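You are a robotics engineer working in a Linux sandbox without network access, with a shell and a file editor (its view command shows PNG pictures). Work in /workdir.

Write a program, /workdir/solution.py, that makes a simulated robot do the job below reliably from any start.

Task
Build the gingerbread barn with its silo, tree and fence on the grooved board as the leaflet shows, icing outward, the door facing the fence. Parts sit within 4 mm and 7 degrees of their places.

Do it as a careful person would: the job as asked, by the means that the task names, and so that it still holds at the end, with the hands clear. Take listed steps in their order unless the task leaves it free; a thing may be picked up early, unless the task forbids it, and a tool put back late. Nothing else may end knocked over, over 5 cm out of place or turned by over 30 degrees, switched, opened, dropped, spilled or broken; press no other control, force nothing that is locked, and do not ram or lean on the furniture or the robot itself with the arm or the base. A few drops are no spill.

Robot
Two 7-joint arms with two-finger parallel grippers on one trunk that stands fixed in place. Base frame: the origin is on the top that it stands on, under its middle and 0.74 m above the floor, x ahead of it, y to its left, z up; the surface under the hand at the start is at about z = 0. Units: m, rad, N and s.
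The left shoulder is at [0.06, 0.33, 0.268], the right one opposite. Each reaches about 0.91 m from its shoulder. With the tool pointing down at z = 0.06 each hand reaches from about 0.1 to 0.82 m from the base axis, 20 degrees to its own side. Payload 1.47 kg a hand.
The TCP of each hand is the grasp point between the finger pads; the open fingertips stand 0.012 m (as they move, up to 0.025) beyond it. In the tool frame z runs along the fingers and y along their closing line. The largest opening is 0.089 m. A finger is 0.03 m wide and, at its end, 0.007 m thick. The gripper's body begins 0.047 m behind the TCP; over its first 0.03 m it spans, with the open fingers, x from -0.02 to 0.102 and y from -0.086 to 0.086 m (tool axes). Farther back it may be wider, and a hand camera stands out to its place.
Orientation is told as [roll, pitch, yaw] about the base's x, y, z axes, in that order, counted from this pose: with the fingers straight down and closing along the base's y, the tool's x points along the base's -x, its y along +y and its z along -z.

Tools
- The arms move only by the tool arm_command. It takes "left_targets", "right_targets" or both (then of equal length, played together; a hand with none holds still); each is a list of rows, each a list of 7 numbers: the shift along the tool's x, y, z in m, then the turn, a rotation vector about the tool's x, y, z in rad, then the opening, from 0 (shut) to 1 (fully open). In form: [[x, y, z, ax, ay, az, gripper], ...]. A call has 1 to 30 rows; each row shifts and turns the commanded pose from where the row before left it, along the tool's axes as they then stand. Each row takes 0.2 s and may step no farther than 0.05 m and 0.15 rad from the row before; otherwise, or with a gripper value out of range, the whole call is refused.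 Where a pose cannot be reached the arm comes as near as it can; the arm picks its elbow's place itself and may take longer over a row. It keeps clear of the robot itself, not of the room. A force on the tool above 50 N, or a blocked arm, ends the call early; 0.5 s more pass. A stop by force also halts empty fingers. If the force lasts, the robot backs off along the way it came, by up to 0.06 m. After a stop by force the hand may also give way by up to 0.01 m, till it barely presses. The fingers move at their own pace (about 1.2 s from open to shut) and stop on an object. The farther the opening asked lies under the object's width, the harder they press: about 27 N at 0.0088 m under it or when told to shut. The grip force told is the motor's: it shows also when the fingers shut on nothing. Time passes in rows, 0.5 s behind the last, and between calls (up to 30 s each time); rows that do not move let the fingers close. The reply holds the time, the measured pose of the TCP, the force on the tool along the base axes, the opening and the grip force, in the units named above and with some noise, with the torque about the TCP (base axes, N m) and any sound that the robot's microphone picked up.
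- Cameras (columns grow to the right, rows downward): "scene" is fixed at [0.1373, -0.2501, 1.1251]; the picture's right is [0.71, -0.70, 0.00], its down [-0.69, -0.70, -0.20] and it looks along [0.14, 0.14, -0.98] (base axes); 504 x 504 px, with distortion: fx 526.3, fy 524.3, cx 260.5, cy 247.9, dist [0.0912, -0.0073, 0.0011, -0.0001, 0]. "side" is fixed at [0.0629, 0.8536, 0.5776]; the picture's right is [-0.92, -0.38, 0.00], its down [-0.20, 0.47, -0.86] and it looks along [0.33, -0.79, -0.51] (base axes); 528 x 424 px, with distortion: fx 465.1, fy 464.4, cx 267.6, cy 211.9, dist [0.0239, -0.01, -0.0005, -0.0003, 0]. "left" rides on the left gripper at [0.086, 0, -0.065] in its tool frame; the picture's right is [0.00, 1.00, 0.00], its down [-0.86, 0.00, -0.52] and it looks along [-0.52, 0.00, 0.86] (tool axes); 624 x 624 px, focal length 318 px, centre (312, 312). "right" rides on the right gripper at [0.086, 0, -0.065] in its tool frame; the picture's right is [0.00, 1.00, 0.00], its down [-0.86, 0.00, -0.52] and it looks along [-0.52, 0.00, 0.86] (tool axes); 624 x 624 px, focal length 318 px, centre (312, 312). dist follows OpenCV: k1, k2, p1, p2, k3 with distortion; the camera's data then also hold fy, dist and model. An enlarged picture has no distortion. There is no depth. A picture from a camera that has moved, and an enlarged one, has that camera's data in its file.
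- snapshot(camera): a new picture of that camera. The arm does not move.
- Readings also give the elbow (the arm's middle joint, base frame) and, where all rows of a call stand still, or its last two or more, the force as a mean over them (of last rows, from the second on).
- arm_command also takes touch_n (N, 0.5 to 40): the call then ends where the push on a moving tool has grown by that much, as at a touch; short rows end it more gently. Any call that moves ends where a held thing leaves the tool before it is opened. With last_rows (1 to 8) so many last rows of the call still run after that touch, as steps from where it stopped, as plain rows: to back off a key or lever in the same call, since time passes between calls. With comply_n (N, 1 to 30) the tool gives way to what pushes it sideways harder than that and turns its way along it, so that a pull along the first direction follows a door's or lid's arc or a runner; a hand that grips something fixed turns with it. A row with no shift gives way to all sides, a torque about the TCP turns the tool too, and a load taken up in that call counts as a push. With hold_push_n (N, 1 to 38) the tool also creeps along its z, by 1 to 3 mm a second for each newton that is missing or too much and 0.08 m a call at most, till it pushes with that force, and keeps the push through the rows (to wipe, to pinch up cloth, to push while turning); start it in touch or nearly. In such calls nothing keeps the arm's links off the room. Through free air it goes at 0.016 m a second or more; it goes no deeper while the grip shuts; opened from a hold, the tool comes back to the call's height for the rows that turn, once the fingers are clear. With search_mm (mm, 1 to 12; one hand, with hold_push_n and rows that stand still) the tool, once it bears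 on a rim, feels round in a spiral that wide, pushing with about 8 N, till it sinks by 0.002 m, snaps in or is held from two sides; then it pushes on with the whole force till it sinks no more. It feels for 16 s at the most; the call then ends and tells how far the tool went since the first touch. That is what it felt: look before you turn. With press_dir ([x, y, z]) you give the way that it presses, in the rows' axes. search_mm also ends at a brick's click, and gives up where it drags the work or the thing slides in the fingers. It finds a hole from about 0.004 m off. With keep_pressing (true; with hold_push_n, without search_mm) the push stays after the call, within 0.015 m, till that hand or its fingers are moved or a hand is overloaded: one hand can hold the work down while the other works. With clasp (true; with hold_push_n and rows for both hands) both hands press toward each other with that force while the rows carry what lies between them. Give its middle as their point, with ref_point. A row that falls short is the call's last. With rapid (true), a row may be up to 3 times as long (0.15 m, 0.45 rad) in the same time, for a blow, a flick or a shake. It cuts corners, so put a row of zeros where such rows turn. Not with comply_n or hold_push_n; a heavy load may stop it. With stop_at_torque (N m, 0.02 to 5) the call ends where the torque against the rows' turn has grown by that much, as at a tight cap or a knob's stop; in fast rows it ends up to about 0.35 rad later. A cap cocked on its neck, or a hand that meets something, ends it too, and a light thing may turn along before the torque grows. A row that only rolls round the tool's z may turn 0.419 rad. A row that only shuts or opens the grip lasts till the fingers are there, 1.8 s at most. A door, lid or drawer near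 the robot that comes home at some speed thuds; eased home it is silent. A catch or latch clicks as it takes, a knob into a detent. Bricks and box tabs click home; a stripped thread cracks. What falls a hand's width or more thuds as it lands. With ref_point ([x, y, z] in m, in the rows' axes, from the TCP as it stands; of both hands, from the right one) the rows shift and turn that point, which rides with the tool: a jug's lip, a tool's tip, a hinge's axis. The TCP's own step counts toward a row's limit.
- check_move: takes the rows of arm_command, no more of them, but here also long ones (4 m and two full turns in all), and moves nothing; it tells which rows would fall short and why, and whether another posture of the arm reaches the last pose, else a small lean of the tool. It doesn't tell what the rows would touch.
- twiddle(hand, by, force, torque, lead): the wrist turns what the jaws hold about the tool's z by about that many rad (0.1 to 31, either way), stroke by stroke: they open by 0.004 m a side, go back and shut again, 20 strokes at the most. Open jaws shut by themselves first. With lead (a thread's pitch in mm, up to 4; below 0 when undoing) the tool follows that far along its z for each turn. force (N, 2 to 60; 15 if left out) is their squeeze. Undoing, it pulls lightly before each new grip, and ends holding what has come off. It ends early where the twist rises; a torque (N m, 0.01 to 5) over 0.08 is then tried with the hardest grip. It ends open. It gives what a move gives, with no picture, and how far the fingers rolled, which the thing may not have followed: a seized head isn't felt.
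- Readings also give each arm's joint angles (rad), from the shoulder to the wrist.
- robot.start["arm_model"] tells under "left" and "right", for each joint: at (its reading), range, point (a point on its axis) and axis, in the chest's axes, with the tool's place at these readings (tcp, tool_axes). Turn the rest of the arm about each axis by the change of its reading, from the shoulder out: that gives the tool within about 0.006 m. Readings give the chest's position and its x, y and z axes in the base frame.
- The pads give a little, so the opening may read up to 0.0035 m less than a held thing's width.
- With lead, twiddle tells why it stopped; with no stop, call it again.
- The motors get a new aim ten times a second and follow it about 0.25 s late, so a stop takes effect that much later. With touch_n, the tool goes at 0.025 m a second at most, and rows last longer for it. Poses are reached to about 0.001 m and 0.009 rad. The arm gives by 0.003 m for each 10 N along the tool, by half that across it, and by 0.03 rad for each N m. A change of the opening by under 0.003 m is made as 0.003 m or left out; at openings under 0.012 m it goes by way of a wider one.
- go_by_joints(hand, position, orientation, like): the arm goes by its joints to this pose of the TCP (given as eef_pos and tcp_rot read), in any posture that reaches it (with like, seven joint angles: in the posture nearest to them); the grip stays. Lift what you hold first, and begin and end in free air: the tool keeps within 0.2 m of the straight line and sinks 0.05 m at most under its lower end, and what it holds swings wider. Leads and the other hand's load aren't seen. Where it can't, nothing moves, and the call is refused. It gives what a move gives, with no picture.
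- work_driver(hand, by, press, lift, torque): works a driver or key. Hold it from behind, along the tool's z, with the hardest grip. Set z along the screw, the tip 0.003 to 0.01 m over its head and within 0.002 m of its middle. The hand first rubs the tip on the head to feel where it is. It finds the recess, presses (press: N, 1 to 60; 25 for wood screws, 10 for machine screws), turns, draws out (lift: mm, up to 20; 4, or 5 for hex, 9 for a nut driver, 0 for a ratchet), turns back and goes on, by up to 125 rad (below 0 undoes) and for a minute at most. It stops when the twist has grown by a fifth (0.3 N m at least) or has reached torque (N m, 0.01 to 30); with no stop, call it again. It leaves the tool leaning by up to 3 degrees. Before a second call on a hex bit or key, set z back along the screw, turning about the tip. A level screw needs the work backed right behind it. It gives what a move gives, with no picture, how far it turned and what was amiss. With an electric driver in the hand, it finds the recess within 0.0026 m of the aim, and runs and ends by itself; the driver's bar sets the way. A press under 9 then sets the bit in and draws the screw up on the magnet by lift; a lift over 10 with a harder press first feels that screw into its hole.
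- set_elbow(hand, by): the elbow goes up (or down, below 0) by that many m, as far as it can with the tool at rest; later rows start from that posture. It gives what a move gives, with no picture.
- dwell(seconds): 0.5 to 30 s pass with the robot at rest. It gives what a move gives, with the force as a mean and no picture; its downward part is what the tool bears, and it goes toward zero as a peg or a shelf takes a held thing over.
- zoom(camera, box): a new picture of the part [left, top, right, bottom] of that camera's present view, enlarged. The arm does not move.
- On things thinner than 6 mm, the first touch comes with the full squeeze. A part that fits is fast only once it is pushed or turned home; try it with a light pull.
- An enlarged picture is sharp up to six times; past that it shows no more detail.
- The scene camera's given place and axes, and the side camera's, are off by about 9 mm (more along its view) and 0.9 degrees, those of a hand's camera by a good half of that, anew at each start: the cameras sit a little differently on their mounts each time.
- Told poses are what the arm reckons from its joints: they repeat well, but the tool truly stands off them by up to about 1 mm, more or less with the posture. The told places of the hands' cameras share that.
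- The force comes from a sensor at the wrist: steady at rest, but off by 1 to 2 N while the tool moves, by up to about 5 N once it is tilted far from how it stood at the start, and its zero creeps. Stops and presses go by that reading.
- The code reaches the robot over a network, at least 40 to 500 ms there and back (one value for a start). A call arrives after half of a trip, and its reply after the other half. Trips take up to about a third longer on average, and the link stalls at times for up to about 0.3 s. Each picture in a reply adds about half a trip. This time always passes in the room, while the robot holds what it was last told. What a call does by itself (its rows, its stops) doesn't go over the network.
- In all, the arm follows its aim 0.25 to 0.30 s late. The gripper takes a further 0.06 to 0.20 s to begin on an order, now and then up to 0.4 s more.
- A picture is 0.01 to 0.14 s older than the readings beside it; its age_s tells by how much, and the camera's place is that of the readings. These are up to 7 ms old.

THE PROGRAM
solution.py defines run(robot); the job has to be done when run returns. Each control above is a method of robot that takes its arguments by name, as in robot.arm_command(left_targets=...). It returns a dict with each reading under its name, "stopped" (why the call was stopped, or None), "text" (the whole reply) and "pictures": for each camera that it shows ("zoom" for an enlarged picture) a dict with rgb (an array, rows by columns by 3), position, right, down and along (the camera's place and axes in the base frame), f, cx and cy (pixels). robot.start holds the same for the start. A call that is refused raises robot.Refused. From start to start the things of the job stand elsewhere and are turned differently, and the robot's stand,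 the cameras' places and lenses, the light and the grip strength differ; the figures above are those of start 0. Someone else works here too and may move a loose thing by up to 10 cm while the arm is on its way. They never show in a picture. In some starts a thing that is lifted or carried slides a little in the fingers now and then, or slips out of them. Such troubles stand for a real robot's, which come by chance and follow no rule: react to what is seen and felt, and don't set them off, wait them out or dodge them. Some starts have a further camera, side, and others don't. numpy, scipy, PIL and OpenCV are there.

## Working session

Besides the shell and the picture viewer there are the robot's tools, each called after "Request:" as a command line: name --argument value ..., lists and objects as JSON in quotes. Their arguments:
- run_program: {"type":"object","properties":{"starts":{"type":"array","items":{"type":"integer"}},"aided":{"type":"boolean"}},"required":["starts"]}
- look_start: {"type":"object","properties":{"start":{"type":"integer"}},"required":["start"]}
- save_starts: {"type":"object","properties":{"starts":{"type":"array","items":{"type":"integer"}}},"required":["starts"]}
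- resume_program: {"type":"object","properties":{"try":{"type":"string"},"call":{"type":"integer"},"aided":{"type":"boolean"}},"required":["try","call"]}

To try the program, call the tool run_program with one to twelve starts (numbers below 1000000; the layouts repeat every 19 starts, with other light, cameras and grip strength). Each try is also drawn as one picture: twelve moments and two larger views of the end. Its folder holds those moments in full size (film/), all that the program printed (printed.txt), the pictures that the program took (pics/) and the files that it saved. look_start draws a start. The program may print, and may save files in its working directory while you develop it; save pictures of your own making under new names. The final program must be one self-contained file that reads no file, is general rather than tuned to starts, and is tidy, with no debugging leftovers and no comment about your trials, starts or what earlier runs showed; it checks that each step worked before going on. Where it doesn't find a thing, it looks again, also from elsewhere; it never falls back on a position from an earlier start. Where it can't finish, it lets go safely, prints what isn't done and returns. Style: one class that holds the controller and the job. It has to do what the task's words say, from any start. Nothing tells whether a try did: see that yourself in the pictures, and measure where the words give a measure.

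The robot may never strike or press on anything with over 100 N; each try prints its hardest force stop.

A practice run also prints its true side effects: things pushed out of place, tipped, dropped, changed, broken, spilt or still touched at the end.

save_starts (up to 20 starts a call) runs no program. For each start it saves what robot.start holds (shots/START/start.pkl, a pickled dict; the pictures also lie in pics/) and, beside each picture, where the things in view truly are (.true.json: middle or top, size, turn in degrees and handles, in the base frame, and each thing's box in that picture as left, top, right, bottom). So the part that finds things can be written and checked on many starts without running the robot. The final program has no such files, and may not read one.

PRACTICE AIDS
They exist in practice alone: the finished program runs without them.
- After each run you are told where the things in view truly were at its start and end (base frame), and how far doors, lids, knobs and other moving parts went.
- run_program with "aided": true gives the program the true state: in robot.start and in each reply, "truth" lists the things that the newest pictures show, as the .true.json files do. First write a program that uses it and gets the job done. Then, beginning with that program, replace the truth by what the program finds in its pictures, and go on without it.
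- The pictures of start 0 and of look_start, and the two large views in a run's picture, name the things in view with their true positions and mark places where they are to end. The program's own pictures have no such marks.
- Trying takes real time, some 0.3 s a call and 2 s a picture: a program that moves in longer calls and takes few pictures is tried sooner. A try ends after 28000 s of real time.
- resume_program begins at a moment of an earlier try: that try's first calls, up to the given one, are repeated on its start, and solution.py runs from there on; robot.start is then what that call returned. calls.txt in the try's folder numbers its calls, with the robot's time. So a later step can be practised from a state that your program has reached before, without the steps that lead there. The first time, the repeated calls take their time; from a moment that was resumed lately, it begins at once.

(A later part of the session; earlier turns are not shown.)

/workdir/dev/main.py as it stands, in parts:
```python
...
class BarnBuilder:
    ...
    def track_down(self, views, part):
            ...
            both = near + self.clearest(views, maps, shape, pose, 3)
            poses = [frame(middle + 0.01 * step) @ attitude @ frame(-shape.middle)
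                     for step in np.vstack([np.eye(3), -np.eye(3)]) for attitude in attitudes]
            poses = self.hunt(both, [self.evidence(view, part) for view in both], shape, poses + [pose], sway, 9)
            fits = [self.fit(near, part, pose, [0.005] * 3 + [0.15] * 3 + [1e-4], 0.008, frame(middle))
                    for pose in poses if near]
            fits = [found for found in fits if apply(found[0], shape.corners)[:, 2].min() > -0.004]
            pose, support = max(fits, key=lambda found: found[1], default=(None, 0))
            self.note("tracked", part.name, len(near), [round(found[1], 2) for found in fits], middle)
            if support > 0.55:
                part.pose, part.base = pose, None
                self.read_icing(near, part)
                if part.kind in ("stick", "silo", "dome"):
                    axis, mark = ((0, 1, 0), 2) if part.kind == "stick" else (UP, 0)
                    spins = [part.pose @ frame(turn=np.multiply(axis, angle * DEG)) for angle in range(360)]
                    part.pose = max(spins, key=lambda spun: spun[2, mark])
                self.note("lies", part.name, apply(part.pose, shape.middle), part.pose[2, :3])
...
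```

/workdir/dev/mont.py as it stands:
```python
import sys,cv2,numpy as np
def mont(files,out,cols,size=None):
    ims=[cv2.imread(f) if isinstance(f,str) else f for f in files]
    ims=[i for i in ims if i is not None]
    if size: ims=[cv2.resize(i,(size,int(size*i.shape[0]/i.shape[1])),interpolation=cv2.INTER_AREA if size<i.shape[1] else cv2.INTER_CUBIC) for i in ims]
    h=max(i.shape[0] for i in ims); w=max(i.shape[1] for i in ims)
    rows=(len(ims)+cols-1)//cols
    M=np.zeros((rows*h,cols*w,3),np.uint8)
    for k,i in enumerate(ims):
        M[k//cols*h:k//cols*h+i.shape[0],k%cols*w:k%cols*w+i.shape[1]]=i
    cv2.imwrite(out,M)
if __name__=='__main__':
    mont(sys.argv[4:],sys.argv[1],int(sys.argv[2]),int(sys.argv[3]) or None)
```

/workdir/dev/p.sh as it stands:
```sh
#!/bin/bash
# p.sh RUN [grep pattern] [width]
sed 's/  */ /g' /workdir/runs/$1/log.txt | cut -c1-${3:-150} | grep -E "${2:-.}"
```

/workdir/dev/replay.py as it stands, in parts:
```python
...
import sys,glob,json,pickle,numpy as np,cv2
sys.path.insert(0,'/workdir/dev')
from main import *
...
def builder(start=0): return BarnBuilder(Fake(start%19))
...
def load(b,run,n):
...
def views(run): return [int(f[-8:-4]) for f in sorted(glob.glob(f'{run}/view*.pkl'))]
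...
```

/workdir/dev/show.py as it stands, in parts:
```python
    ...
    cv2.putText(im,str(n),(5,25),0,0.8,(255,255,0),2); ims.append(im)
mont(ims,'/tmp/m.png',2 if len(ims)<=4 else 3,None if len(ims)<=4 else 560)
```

Request:
run_program --starts '[0,3,4,5,8,10,14,16]'

```text
start 0: the program ran to its end; ended at 547 s after 306 calls; force stops 0; side effects: none; picture: runs/041_start0/film.png
truly, at the start (base frame, m): grooved cake board middle [0.315, 0.054, 0.01], turned -83.0 degrees; door gable middle [0.377, 0.279, 0.055], turned -94.0 degrees; window gable middle [0.317, -0.193, 0.055], turned -96.0 degrees; gingerbread wall middle [0.325, 0.282, 0.034], turned -94.0 degrees; gingerbread roof middle [0.103, 0.193, 0.012], turned -34.0 degrees; gingerbread wall middle [0.265, -0.187, 0.034], turned -96.0 degrees; gingerbread roof middle [0.378, -0.464, 0.012], turned -71.0 degrees; peppermint stick middle [0.353, 0.419, 0.02], turned 170.0 degrees; gingerbread silo middle [0.439, -0.202, 0.043], turned -44.0 degrees; candy dome middle [0.434, -0.113, 0.015], turned -171.0 degrees; gingerbread tree middle [0.214, -0.181, 0.044], turned -96.0 degrees; gingerbread fence middle [0.274, 0.286, 0.025], turned -94.0 degrees; gingerbread leaflet middle [0.614, 0.113, 0.133], turned -96.0 degrees; biscuit rest middle [0.265, -0.187, 0.009], turned -96.0 degrees; biscuit rest middle [0.325, 0.282, 0.009], turned -94.0 degrees; mixing bowl middle [0.585, -0.45, 0.058], turned -90.0 degrees
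truly, at the end (base frame, m): grooved cake board middle [0.315, 0.054, 0.01], turned -83.0 degrees; door gable middle [0.377, 0.279, 0.055], turned -94.0 degrees; window gable middle [0.317, -0.193, 0.055], turned -96.0 degrees; gingerbread wall middle [0.325, 0.282, 0.034], turned -94.0 degrees; gingerbread roof middle [0.103, 0.193, 0.012], turned -34.0 degrees; gingerbread wall middle [0.265, -0.187, 0.034], turned -96.0 degrees; gingerbread roof middle [0.378, -0.464, 0.012], turned -71.0 degrees; peppermint stick middle [0.353, 0.419, 0.02], turned 170.0 degrees; gingerbread silo middle [0.495, -0.171, 0.019], turned -56.0 degrees; candy dome middle [0.434, -0.113, 0.015], turned -171.0 degrees; gingerbread tree middle [0.214, -0.181, 0.044], turned -96.0 degrees; gingerbread fence middle [0.274, 0.286, 0.025], turned -94.0 degrees
drops [['silo', 4]]
Setback: the right hand did not arrive (the held thing left the tool).
Setback: no hand can take the silo to its place.
Setback: the right hand finds no way.
Not done: silo.
seated 0 hops 0 slides []

start 3: the program ran to its end; ended at 1608 s after 736 calls; force stops 0; side effects: none; picture: runs/041_start3/film.png
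truly, at the start (base frame, m): grooved cake board middle [0.303, 0.131, 0.01], turned 171.0 degrees; door gable middle [0.295, 0.33, 0.055], turned -106.0 degrees; window gable middle [0.354, -0.079, 0.055], turned -89.0 degrees; gingerbread wall middle [0.245, 0.345, 0.034], turned -106.0 degrees; gingerbread roof middle [0.18, 0.495, 0.012], turned -68.0 degrees; gingerbread wall middle [0.302, -0.08, 0.034], turned -89.0 degrees; gingerbread roof middle [0.097, -0.185, 0.012], turned -128.0 degrees; peppermint stick middle [0.475, 0.401, 0.02], turned 170.0 degrees; gingerbread silo middle [0.103, 0.028, 0.043], turned -136.0 degrees; candy dome middle [0.439, -0.029, 0.015], turned 162.0 degrees; gingerbread tree middle [0.25, -0.081, 0.044], turned -89.0 degrees; gingerbread fence middle [0.195, 0.359, 0.025], turned -106.0 degrees; biscuit rest middle [0.302, -0.08, 0.009], turned -89.0 degrees; gingerbread leaflet middle [0.589, 0.08, 0.133], turned -92.0 degrees; biscuit rest middle [0.245, 0.345, 0.009], turned -106.0 degrees; candy rest middle [0.475, 0.401, 0.01], turned -100.0 degrees
truly, at the end (base frame, m): grooved cake board middle [0.303, 0.131, 0.01], turned 171.0 degrees; door gable middle [0.295, 0.33, 0.055], turned -106.0 degrees; window gable middle [0.354, -0.079, 0.055], turned -89.0 degrees; gingerbread wall middle [0.245, 0.345, 0.034], turned -106.0 degrees; gingerbread roof middle [0.18, 0.495, 0.012], turned -68.0 degrees; gingerbread wall middle [0.302, -0.08, 0.034], turned -89.0 degrees; gingerbread roof middle [0.097, -0.185, 0.012], turned -128.0 degrees; peppermint stick middle [0.475, 0.401, 0.02], turned 170.0 degrees; gingerbread silo middle [0.103, 0.028, 0.043], turned -136.0 degrees; candy dome middle [0.439, -0.029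, 0.015], turned 162.0 degrees; gingerbread tree middle [0.25, -0.081, 0.044], turned -89.0 degrees; gingerbread fence middle [0.222, 0.352, 0.025], turned -106.0 degrees
drops [['fence', 2]]
Setback: the left hand did not arrive (the held thing left the tool).
Setback: the fence cannot be found.
Setback: the fence cannot be found.
Not done: fence.
seated 0 hops 0 slides []

start 4: the program ran to its end; ended at 1495 s after 747 calls; force stops 0; side effects: none; picture: runs/041_start4/film.png
truly, at the start (base frame, m): grooved cake board middle [0.291, 0.204, 0.01], turned 87.0 degrees; door gable middle [0.405, 0.432, 0.055], turned -96.0 degrees; window gable middle [0.286, -0.052, 0.055], turned -124.0 degrees; gingerbread wall middle [0.354, 0.437, 0.034], turned -96.0 degrees; gingerbread roof middle [0.276, 0.613, 0.012], turned -6.0 degrees; gingerbread wall middle [0.243, -0.023, 0.034], turned -124.0 degrees; gingerbread roof middle [0.366, -0.241, 0.012], turned 25.0 degrees; peppermint stick middle [0.393, 0.617, 0.02], turned -154.0 degrees; gingerbread silo middle [0.471, -0.077, 0.043], turned 55.0 degrees; candy dome middle [0.227, -0.263, 0.015], turned 147.0 degrees; gingerbread tree middle [0.199, 0.006, 0.044], turned -124.0 degrees; gingerbread fence middle [0.302, 0.442, 0.025], turned -96.0 degrees; gingerbread leaflet middle [0.609, 0.198, 0.133], turned -97.0 degrees; mixing bowl middle [0.585, -0.3, 0.058], turned -90.0 degrees; biscuit rest middle [0.243, -0.023, 0.009], turned -124.0 degrees; biscuit rest middle [0.354, 0.437, 0.009], turned -96.0 degrees
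truly, at the end (base frame, m): grooved cake board middle [0.291, 0.204, 0.01], turned 87.0 degrees; door gable middle [0.405, 0.432, 0.055], turned -96.0 degrees; window gable middle [0.286, -0.052, 0.055], turned -124.0 degrees; gingerbread wall middle [0.354, 0.437, 0.034], turned -96.0 degrees; gingerbread roof middle [0.276, 0.613, 0.012], turned -6.0 degrees; gingerbread wall middle [0.243, -0.023, 0.034], turned -124.0 degrees; gingerbread roof middle [0.366, -0.241, 0.012], turned 25.0 degrees; peppermint stick middle [0.393, 0.617, 0.02], turned -154.0 degrees; gingerbread silo middle [0.471, -0.077, 0.043], turned 55.0 degrees; candy dome middle [0.227, -0.263, 0.015], turned 147.0 degrees; gingerbread tree middle [0.235, 0.072, 0.038], turned -116.0 degrees; gingerbread fence middle [0.302, 0.442, 0.025], turned -96.0 degrees
drops [['tree', 5]]
Setback: the left hand did not arrive (the held thing left the tool).
Setback: the tree cannot be found.
Setback: the tree cannot be found.
Not done: tree.
seated 0 hops 0 slides []

start 5: the program ran to its end; ended at 806 s after 442 calls; force stops 0; side effects: none; picture: runs/041_start5/film.png
truly, at the start (base frame, m): grooved cake board middle [0.338, 0.101, 0.01], turned -97.0 degrees; door gable middle [0.477, 0.331, 0.055], turned -88.0 degrees; window gable middle [0.352, -0.115, 0.055], turned -90.0 degrees; gingerbread wall middle [0.425, 0.329, 0.034], turned -88.0 degrees; gingerbread roof middle [0.257, 0.437, 0.012], turned 54.0 degrees; gingerbread wall middle [0.3, -0.115, 0.034], turned -90.0 degrees; gingerbread roof middle [0.45, -0.157, 0.012], turned -151.0 degrees; peppermint stick middle [0.376, 0.483, 0.02], turned 179.0 degrees; gingerbread silo middle [0.286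, -0.335, 0.043], turned 111.0 degrees; candy dome middle [0.179, -0.029, 0.015], turned 73.0 degrees; gingerbread tree middle [0.248, -0.115, 0.044], turned -90.0 degrees; gingerbread fence middle [0.373, 0.328, 0.025], turned -88.0 degrees; biscuit rest middle [0.425, 0.329, 0.009], turned -88.0 degrees; biscuit rest middle [0.3, -0.115, 0.009], turned -90.0 degrees; candy rest middle [0.376, 0.483, 0.01], turned -91.0 degrees; gingerbread leaflet middle [0.639, 0.054, 0.133], turned -89.0 degrees
truly, at the end (base frame, m): grooved cake board middle [0.338, 0.101, 0.01], turned -97.0 degrees; door gable middle [0.32, 0.142, 0.057], turned -97.0 degrees; window gable middle [0.414, 0.131, 0.057], turned 84.0 degrees; gingerbread wall middle [0.37, 0.178, 0.036], turned 173.0 degrees; gingerbread roof middle [0.363, 0.101, 0.092], turned 84.0 degrees; gingerbread wall middle [0.362, 0.095, 0.036], turned -7.0 degrees; gingerbread roof middle [0.373, 0.171, 0.092], turned -96.0 degrees; peppermint stick middle [0.361, 0.483, 0.025], turned -2.0 degrees; gingerbread silo middle [0.286, -0.335, 0.043], turned 111.0 degrees; candy dome middle [0.179, -0.029, 0.015], turned 73.0 degrees; gingerbread tree middle [0.248, -0.115, 0.044], turned -90.0 degrees; gingerbread fence middle [0.373, 0.328, 0.025], turned -88.0 degrees
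drops [['stick', 3]]
Setback: the left hand did not arrive (the held thing left the tool).
Setback: the stick is not where it was.
Setback: the stick is not where it was.
Not done: stick.
seated 6 hops 6 slides []

start 8: the program ran to its end; ended at 492 s after 249 calls; force stops 0; side effects: none; picture: runs/041_start8/film.png
truly, at the start (base frame, m): grooved cake board middle [0.349, 0.171, 0.01], turned -7.0 degrees; door gable middle [0.326, 0.388, 0.055], turned -115.0 degrees; window gable middle [0.364, -0.081, 0.055], turned -98.0 degrees; gingerbread wall middle [0.279, 0.41, 0.034], turned -115.0 degrees; gingerbread roof middle [0.263, 0.583, 0.012], turned 148.0 degrees; gingerbread wall middle [0.313, -0.074, 0.034], turned -98.0 degrees; gingerbread roof middle [0.162, -0.237, 0.012], turned -10.0 degrees; peppermint stick middle [0.406, 0.564, 0.02], turned -163.0 degrees; gingerbread silo middle [0.515, -0.119, 0.043], turned 21.0 degrees; candy dome middle [0.432, -0.05, 0.015], turned -125.0 degrees; gingerbread tree middle [0.261, -0.066, 0.044], turned -98.0 degrees; gingerbread fence middle [0.232, 0.432, 0.025], turned -115.0 degrees; candy rest middle [0.406, 0.564, 0.01], turned -73.0 degrees; gingerbread leaflet middle [0.63, 0.153, 0.133], turned -92.0 degrees; enamel dough pan middle [0.585, 0.65, 0.038], turned -90.0 degrees; biscuit rest middle [0.313, -0.074, 0.009], turned -98.0 degrees
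truly, at the end (base frame, m): grooved cake board middle [0.349, 0.171, 0.01], turned -7.0 degrees; door gable middle [0.326, 0.388, 0.055], turned -115.0 degrees; window gable middle [0.321, 0.245, 0.057], turned 173.0 degrees; gingerbread wall middle [0.279, 0.41, 0.034], turned -115.0 degrees; gingerbread roof middle [0.263, 0.583, 0.012], turned 148.0 degrees; gingerbread wall middle [0.312, -0.074, 0.034], turned -98.0 degrees; gingerbread roof middle [0.162, -0.237, 0.012], turned -10.0 degrees; peppermint stick middle [0.406, 0.564, 0.02], turned -163.0 degrees; gingerbread silo middle [0.515, -0.119, 0.043], turned 21.0 degrees; candy dome middle [0.432, -0.05, 0.015], turned -125.0 degrees; gingerbread tree middle [0.261, -0.066, 0.044], turned -98.0 degrees; gingerbread fence middle [0.232, 0.432, 0.025], turned -115.0 degrees
drops [['window gable', 2]]
Setback: the left hand did not arrive (the held thing left the tool).
The barn is built.
seated 1 hops 6 slides []

start 10: the program ran to its end; ended at 820 s after 372 calls; force stops 0; side effects: none; picture: runs/041_start10/film.png
truly, at the start (base frame, m): grooved cake board middle [0.405, 0.042, 0.01], turned -87.0 degrees; door gable middle [0.227, 0.181, 0.055], turned -68.0 degrees; window gable middle [0.233, -0.115, 0.055], turned -114.0 degrees; gingerbread wall middle [0.179, 0.161, 0.034], turned -68.0 degrees; gingerbread roof middle [0.273, 0.495, 0.012], turned -132.0 degrees; gingerbread wall middle [0.186, -0.094, 0.034], turned -114.0 degrees; gingerbread roof middle [0.326, -0.481, 0.012], turned 2.0 degrees; peppermint stick middle [0.394, 0.413, 0.02], turned -161.0 degrees; gingerbread silo middle [0.387, -0.253, 0.043], turned 123.0 degrees; candy dome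 middle [0.396, -0.173, 0.015], turned 44.0 degrees; gingerbread tree middle [0.138, -0.073, 0.044], turned -114.0 degrees; gingerbread fence middle [0.131, 0.142, 0.025], turned -68.0 degrees; gingerbread leaflet middle [0.629, 0.049, 0.133], turned -90.0 degrees; mixing bowl middle [0.585, -0.45, 0.058], turned -90.0 degrees; biscuit rest middle [0.186, -0.094, 0.009], turned -114.0 degrees; biscuit rest middle [0.179, 0.161, 0.009], turned -68.0 degrees
truly, at the end (base frame, m): grooved cake board middle [0.405, 0.042, 0.01], turned -87.0 degrees; door gable middle [0.38, 0.079, 0.057], turned -87.0 degrees; window gable middle [0.474, 0.084, 0.057], turned 93.0 degrees; gingerbread wall middle [0.424, 0.123, 0.036], turned -177.0 degrees; gingerbread roof middle [0.273, 0.495, 0.012], turned -132.0 degrees; gingerbread wall middle [0.43, 0.04, 0.036], turned 3.0 degrees; gingerbread roof middle [0.326, -0.481, 0.012], turned 2.0 degrees; peppermint stick middle [0.394, 0.413, 0.02], turned -161.0 degrees; gingerbread silo middle [0.387, -0.253, 0.043], turned 123.0 degrees; candy dome middle [0.396, -0.173, 0.015], turned 44.0 degrees; gingerbread tree middle [0.138, -0.073, 0.044], turned -114.0 degrees; gingerbread fence middle [0.13, 0.141, 0.025], turned -68.0 degrees
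drops [['wall', 1]]
Setback: the right hand did not arrive (the held thing left the tool).
The barn is built.
seated 4 hops 6 slides []

start 14: the program ran to its end; ended at 883 s after 443 calls; force stops 0; side effects: none; picture: runs/041_start14/film.png
truly, at the start (base frame, m): grooved cake board middle [0.252, 0.194, 0.01], turned 165.0 degrees; door gable middle [0.305, 0.414, 0.055], turned -76.0 degrees; window gable middle [0.312, -0.039, 0.055], turned -96.0 degrees; gingerbread wall middle [0.254, 0.402, 0.034], turned -76.0 degrees; gingerbread roof middle [0.144, 0.566, 0.012], turned 165.0 degrees; gingerbread wall middle [0.26, -0.034, 0.034], turned -96.0 degrees; gingerbread roof middle [0.05, -0.199, 0.012], turned -47.0 degrees; peppermint stick middle [0.308, 0.608, 0.02], turned -149.0 degrees; gingerbread silo middle [0.303, -0.185, 0.043], turned 7.0 degrees; candy dome middle [0.416, 0.002, 0.015], turned 24.0 degrees; gingerbread tree middle [0.208, -0.029, 0.044], turned -96.0 degrees; gingerbread fence middle [0.204, 0.389, 0.025], turned -76.0 degrees; mixing bowl middle [0.535, -0.3, 0.058], turned -90.0 degrees; gingerbread leaflet middle [0.554, 0.271, 0.133], turned -96.0 degrees; biscuit rest middle [0.26, -0.034, 0.009], turned -96.0 degrees; candy rest middle [0.308, 0.608, 0.01], turned -59.0 degrees
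truly, at the end (base frame, m): grooved cake board middle [0.252, 0.194, 0.01], turned 165.0 degrees; door gable middle [0.294, 0.206, 0.057], turned 165.0 degrees; window gable middle [0.269, 0.115, 0.057], turned -15.0 degrees; gingerbread wall middle [0.242, 0.171, 0.036], turned -106.0 degrees; gingerbread roof middle [0.144, 0.566, 0.012], turned 165.0 degrees; gingerbread wall middle [0.322, 0.15, 0.036], turned 75.0 degrees; gingerbread roof middle [0.05, -0.199, 0.012], turned -47.0 degrees; peppermint stick middle [0.308, 0.608, 0.02], turned -149.0 degrees; gingerbread silo middle [0.303, -0.185, 0.043], turned 7.0 degrees; candy dome middle [0.416, 0.002, 0.015], turned 24.0 degrees; gingerbread tree middle [0.208, -0.029, 0.044], turned -96.0 degrees; gingerbread fence middle [0.204, 0.389, 0.025], turned -76.0 degrees
drops [['wall', 6]]
Setback: the right hand did not arrive (the held thing left the tool).
The barn is built.
seated 4 hops 9 slides []

start 16: the program ran to its end; ended at 662 s after 347 calls; force stops 0; side effects: none; picture: runs/041_start16/film.png
truly, at the start (base frame, m): grooved cake board middle [0.253, 0.035, 0.01], turned 163.0 degrees; door gable middle [0.427, 0.249, 0.055], turned -83.0 degrees; window gable middle [0.357, -0.171, 0.055], turned -90.0 degrees; gingerbread wall middle [0.375, 0.243, 0.034], turned -83.0 degrees; gingerbread roof middle [0.255, 0.418, 0.012], turned 25.0 degrees; gingerbread wall middle [0.305, -0.171, 0.034], turned -90.0 degrees; gingerbread roof middle [0.292, -0.439, 0.012], turned 174.0 degrees; peppermint stick middle [0.377, 0.447, 0.02], turned -178.0 degrees; gingerbread silo middle [0.267, -0.266, 0.043], turned -97.0 degrees; candy dome middle [0.444,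 -0.136, 0.015], turned 47.0 degrees; gingerbread tree middle [0.253, -0.171, 0.044], turned -90.0 degrees; gingerbread fence middle [0.324, 0.237, 0.025], turned -83.0 degrees; biscuit rest middle [0.305, -0.171, 0.009], turned -90.0 degrees; gingerbread leaflet middle [0.62, 0.127, 0.133], turned -85.0 degrees; biscuit rest middle [0.375, 0.243, 0.009], turned -83.0 degrees; mixing bowl middle [0.585, -0.45, 0.058], turned -90.0 degrees
truly, at the end (base frame, m): grooved cake board middle [0.253, 0.035, 0.01], turned 163.0 degrees; door gable middle [0.45, 0.216, 0.018], turned -89.0 degrees; window gable middle [0.357, -0.171, 0.055], turned -90.0 degrees; gingerbread wall middle [0.375, 0.243, 0.034], turned -83.0 degrees; gingerbread roof middle [0.255, 0.418, 0.012], turned 25.0 degrees; gingerbread wall middle [0.305, -0.171, 0.034], turned -90.0 degrees; gingerbread roof middle [0.292, -0.439, 0.012], turned 174.0 degrees; peppermint stick middle [0.377, 0.447, 0.02], turned -178.0 degrees; gingerbread silo middle [0.267, -0.266, 0.043], turned -97.0 degrees; candy dome middle [0.444, -0.136, 0.015], turned 47.0 degrees; gingerbread tree middle [0.253, -0.171, 0.044], turned -90.0 degrees; gingerbread fence middle [0.324, 0.237, 0.025], turned -83.0 degrees
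drops [['door gable', 6]]
Setback: the left hand did not arrive (the held thing left the tool).
Setback: the right hand did not arrive (stopped in row 3 (right hand): the held thing left the tool; the commanded pose is now the measured one).
Setback: the fingers missed the door gable.
Not done: door gable.
seated 0 hops 0 slides []
```

```bash
cd /workdir; sed -i 's/\[round(found\[1\], 2) for found in fits\]/[round(float(found[1]), 2) for found in fits]/' dev/main.py; for s in 0 3 4 5 16; do echo == $s; dev/p.sh 041_start$s . 175 | sed 's/np.float64//g' | sed -n '/DROPPED/,$p' | grep -v "still there\|hunted\|found \|icing\|near seat\|inspect\|ends" | awk '/check_move/{c++; if(c>3) next} {print}' | cut -c1-165 | head -22; done
```

```text
== 0
DROPPED silo [ 440.5 -202.6 217.5]
[142 t=260.8] TROUBLE the right hand did not arrive (the held thing left the tool)
[195 t=359.4] tracked silo 3 [(0.68), (0.72), (0.7), (0.6), (0.6), (0.71), (0.61), (0.68), np.f
[195 t=359.4] lies silo [ 495.32 -170.84 18.29] [999.98 5.82 -2.11]
 [199 check_move] right hand would fall short: row 7, 8, 9, 11 (row 7: the arm is stretched; short by 0.005 m and 0.035 rad; another posture of the arm reaches the l
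 [200 check_move] right hand would fall short: row 7, 8, 9 (row 7: the arm is stretched; short by 0.005 m and 0.035 rad; another posture of the arm reaches the last 
 [205 check_move] left hand would fall short: row 6, 7, 8, 9, 10, 11, 12, 13 (row 6: the arm is stretched; short by 0.022 m and 0.052 rad; another posture of the arm
[248 t=447.8] TROUBLE no hand can take the silo to its place
[301 t=539.5] plan silo right 12 21.55 0
[304 t=540.6] TROUBLE the right hand finds no way
cpu 49.814698792
== 3
DROPPED fence [221. 351.9 124.3]
[138 t=285.6] TROUBLE the left hand did not arrive (the held thing left the tool)
[214 t=452.7] tracked fence 3 [(0.23), (0.28), (0.25), (0.27), (0.27), (0.26), (0.2), (0.27), n
[230 t=489.1] tracked fence 3 [(0.4), (0.39), (0.38), (0.4), (0.38), (0.29), (0.25), (0.28), np
[310 t=666.6] tracked fence 3 [(0.26), (0.27), (0.29), (0.27), (0.28), (0.22), (0.19), (0.24), 
[323 t=696.2] tracked fence 2 [(0.06), (0.06), (0.06), (0.06), (0.01), (0.07), (0.04), (0.04), 
[406 t=876.3] tracked fence 3 [(0.19), (0.21), (0.23), (0.21), (0.24), (0.28), (0.23), (0.26), 
[422 t=912.1] tracked fence 3 [(0.42), (0.43), (0.35), (0.35), (0.34), (0.32), (0.36), (0.34), 
[431 t=932.8] tracked fence 2 [(0.1), (0.17), (0.08), (0.16), (0.16), (0.15), (0.14), (0.01), n
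[431 t=932.8] TROUBLE the fence cannot be found
[512 t=1113.9] tracked fence 3 [(0.26), (0.23), (0.23), (0.23), (0.22), (0.26), (0.26), (0.23),
[528 t=1150.7] tracked fence 3 [(0.4), (0.39), (0.39), (0.39), (0.33), (0.39), (0.36), (0.29), 
[608 t=1323.0] tracked fence 3 [(0.3), (0.28), (0.25), (0.26), (0.26), (0.26), (0.19), (0.21), 
[624 t=1359.9] tracked fence 3 [(0.38), (0.36), (0.3), (0.33), (0.33), (0.38), (0.31), (0.27), 
[633 t=1379.3] tracked fence 2 [(0.02), (0.03), (0.09), (0.0), (0.07), (0.07), (0.14), (0.03), 
[716 t=1560.0] tracked fence 3 [(0.25), (0.21), (0.29), (0.23), (0.29), (0.21), (0.22), (0.23),
[732 t=1596.3] tracked fence 3 [(0.45), (0.45), (0.33), (0.35), (0.31), (0.32), (0.36), (0.35),
[732 t=1596.3] TROUBLE the fence cannot be found
cpu 95.253475374
== 4
DROPPED tree [233.8 73.1 201.1]
[142 t=264.5] TROUBLE the left hand did not arrive (the held thing left the tool)
[211 t=398.3] tracked tree 3 [(0.3), (0.29), (0.33), (0.3), (0.27), (0.19), (0.21), (0.18), np.
[224 t=424.1] tracked tree 3 [(0.24), (0.21), (0.21), (0.24), (0.16), (0.2), (0.26), (0.23), np
[237 t=450.6] tracked tree 2 [(0.03), (0.01), (0.03), (0.03), (0.0), (0.22), (0.05), (0.29), np
[314 t=610.9] tracked tree 3 [] [ 371.41 -218.6 6.78]
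[324 t=634.6] tracked roof 3 [(0.95), (0.95), (0.95), (0.95), (0.95), (0.95)] [ 365.65 -242.74 13.19]
[324 t=634.6] lies roof [ 365.81 -241.6 12.29] [ 0.78 -0.09 1000. ]
[399 t=782.7] tracked tree 3 [(0.24), (0.29), (0.23), (0.2), (0.31), (0.14), (0.3), (0.22), np.
[412 t=812.2] tracked tree 2 [(0.02), (0.04), (0.01), (0.01), (0.01), (0.03), (0.01), (0.02), n
[426 t=843.0] tracked tree 2 [(0.32), (0.38), (0.31), (0.34), (0.28), (0.17), (0.18), (0.22), n
[426 t=843.0] TROUBLE the tree cannot be found
[495 t=978.4] tracked tree 3 [(0.31), (0.28), (0.27), (0.3), (0.22), (0.23), (0.18), (0.23), np
[508 t=1004.3] tracked tree 3 [(0.27), (0.22), (0.18), (0.27), (0.21), (0.21), (0.16), (0.27), 
 [519 check_move] right hand would fall short: row 8, 9, 10 (row 8: the arm would meet the robot's body; short by 0.017 m and 0.209 rad; another posture of the arm r
 [526 check_move] right hand would fall short: row 2, 3, 4, 5, 6, 7, 8, 9 (row 2: the arm would meet the robot's body; short by 0.0 m and 0.227 rad; another posture 
[532 t=1051.4] tracked tree 3 [(0.02), (0.01), (0.01), (0.03), (0.02), (0.01), (0.0), (0.02), n
[606 t=1204.0] tracked tree 3 [(0.31), (0.31), (0.28), (0.26), (0.3), (0.31), (0.23), (0.21), n
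[619 t=1231.3] tracked tree 3 [(0.25), (0.31), (0.31), (0.31), (0.29), (0.26), (0.13), (0.24), 
 [630 check_move] right hand would fall short: row 7, 8, 9, 10 (row 7: the arm would meet the robot's body; short by 0.003 m and 0.035 rad; another posture of the ar
[643 t=1279.4] tracked tree 3 [(0.01), (0.0), (0.01), (0.0), (0.0), (0.0), (0.02), (0.12), np.f
[719 t=1428.7] tracked tree 3 [(0.27), (0.25), (0.21), (0.19), (0.29), (0.32), (0.26), (0.2), n
== 5
DROPPED stick [376. 484.1 171.2]
[327 t=593.4] TROUBLE the left hand did not arrive (the held thing left the tool)
[376 t=682.8] refine board 0.7436 [-0.18 0.04 -0.36] [ 0.86 -0.09 0.79]
[380 t=694.2] plan stick left 0 3.79 0
[383 t=699.6] refine stick 0.02985 [-8.32 0.21 0. ] [ -0. -0. -13.14]
[383 t=699.6] TROUBLE the stick is not where it was
[432 t=784.9] refine board 0.8218 [ 0.01 -0.11 0.23] [-1.08 1.48 -0.09]
[436 t=793.7] plan stick left 0 4.939 15
[439 t=798.9] refine stick 0.05224 [-7.45 -0.22 0. ] [ -0. -0. -26.84]
[439 t=798.9] TROUBLE the stick is not where it was
cpu 42.770515074
== 16
DROPPED door gable [402.8 210.8 220. ]
[154 t=282.7] TROUBLE the left hand did not arrive (the held thing left the tool)
[229 t=432.3] tracked gable 3 [(0.96), (0.96), (0.96), (0.33), (0.31)] [445.77 203.36 18.77]
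[229 t=432.3] lies door gable [446.42 203.26 21.5 ] [ -1.78 -1000. -0.12]
[236 t=449.3] plan door gable right 0 13.61 0
[239 t=453.9] refine door gable 0.9948 [-0.47 -0.45 -0.16] [-1.18 0.39 -1.99]
[243 t=459.7] gripped door gable 64 3.1
 [246 arm_command] stopped in row 3 (right hand): the held thing left the tool; the commanded pose is now the measured one
[246] GRIP CHANGED (8.1, 62.3) (0.0, 58.8)
[246 t=462.9] TROUBLE the right hand did not arrive (stopped in row 3 (right hand): the held thing left the tool; the commanded pose is now the measured one)
[325 t=620.1] tracked gable 3 [(0.97), (0.97), (0.97), (0.27), (0.22), (0.25)] [445.33 207.29 18.95]
[325 t=620.1] lies door gable [446.22 207.41 21.72] [ -2.27 -999.99 2.75]
[332 t=636.9] plan door gable right 0 15.76 0
[335 t=641.6] refine door gable 0.9949 [-0.51 -0.53 -0.26] [-0.22 0.99 -1.57]
[339 t=647.9] gripped door gable 65.5 0.1
[343 t=652.3] TROUBLE the fingers missed the door gable
cpu 50.878031455
```

```bash
cd /workdir; python3 - <<'E'
import sys,re; sys.path.insert(0,'/workdir/dev')
from replay import *
from mont import mont
ims=[]
for n,upto,back in ((3,214,3),(4,211,3),(5,383,1),(16,239,1),(0,195,1)):
    run=f'runs/041_start{n}'; b=builder(n)
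    for k in [x for x in views(run) if x<=upto][-back:]:
        v=load(b,run,k); im=v.raw[:,:,::-1].copy(); cv2.putText(im,f"{n}:{k}",(5,25),0,0.8,(255,255,0),2); ims.append(im)
mont(ims,'/tmp/m.png',3,480)
E
dev/p.sh 041_start3 "tracked" 260 | sed 's/np.float64//g' | sed 's/.*\]  *\[/[/' | head -5; dev/p.sh 041_start4 "tracked" 260 | sed 's/.*\]  *\[/[/' | head -5
```

```text
[522.13 105.39 53.21]
[516.71 -42.55 52.79]
[522.39 104.04 52.92]
[19.66 2.76 56.99]
[520.93 105.64 51.86]
[527.7 99.01 46.11]
[542.42 223.11 56.51]
[ 1. 23.81 62.55]
[ 371.41 -218.6 6.78]
[ 365.65 -242.74 13.19]
```

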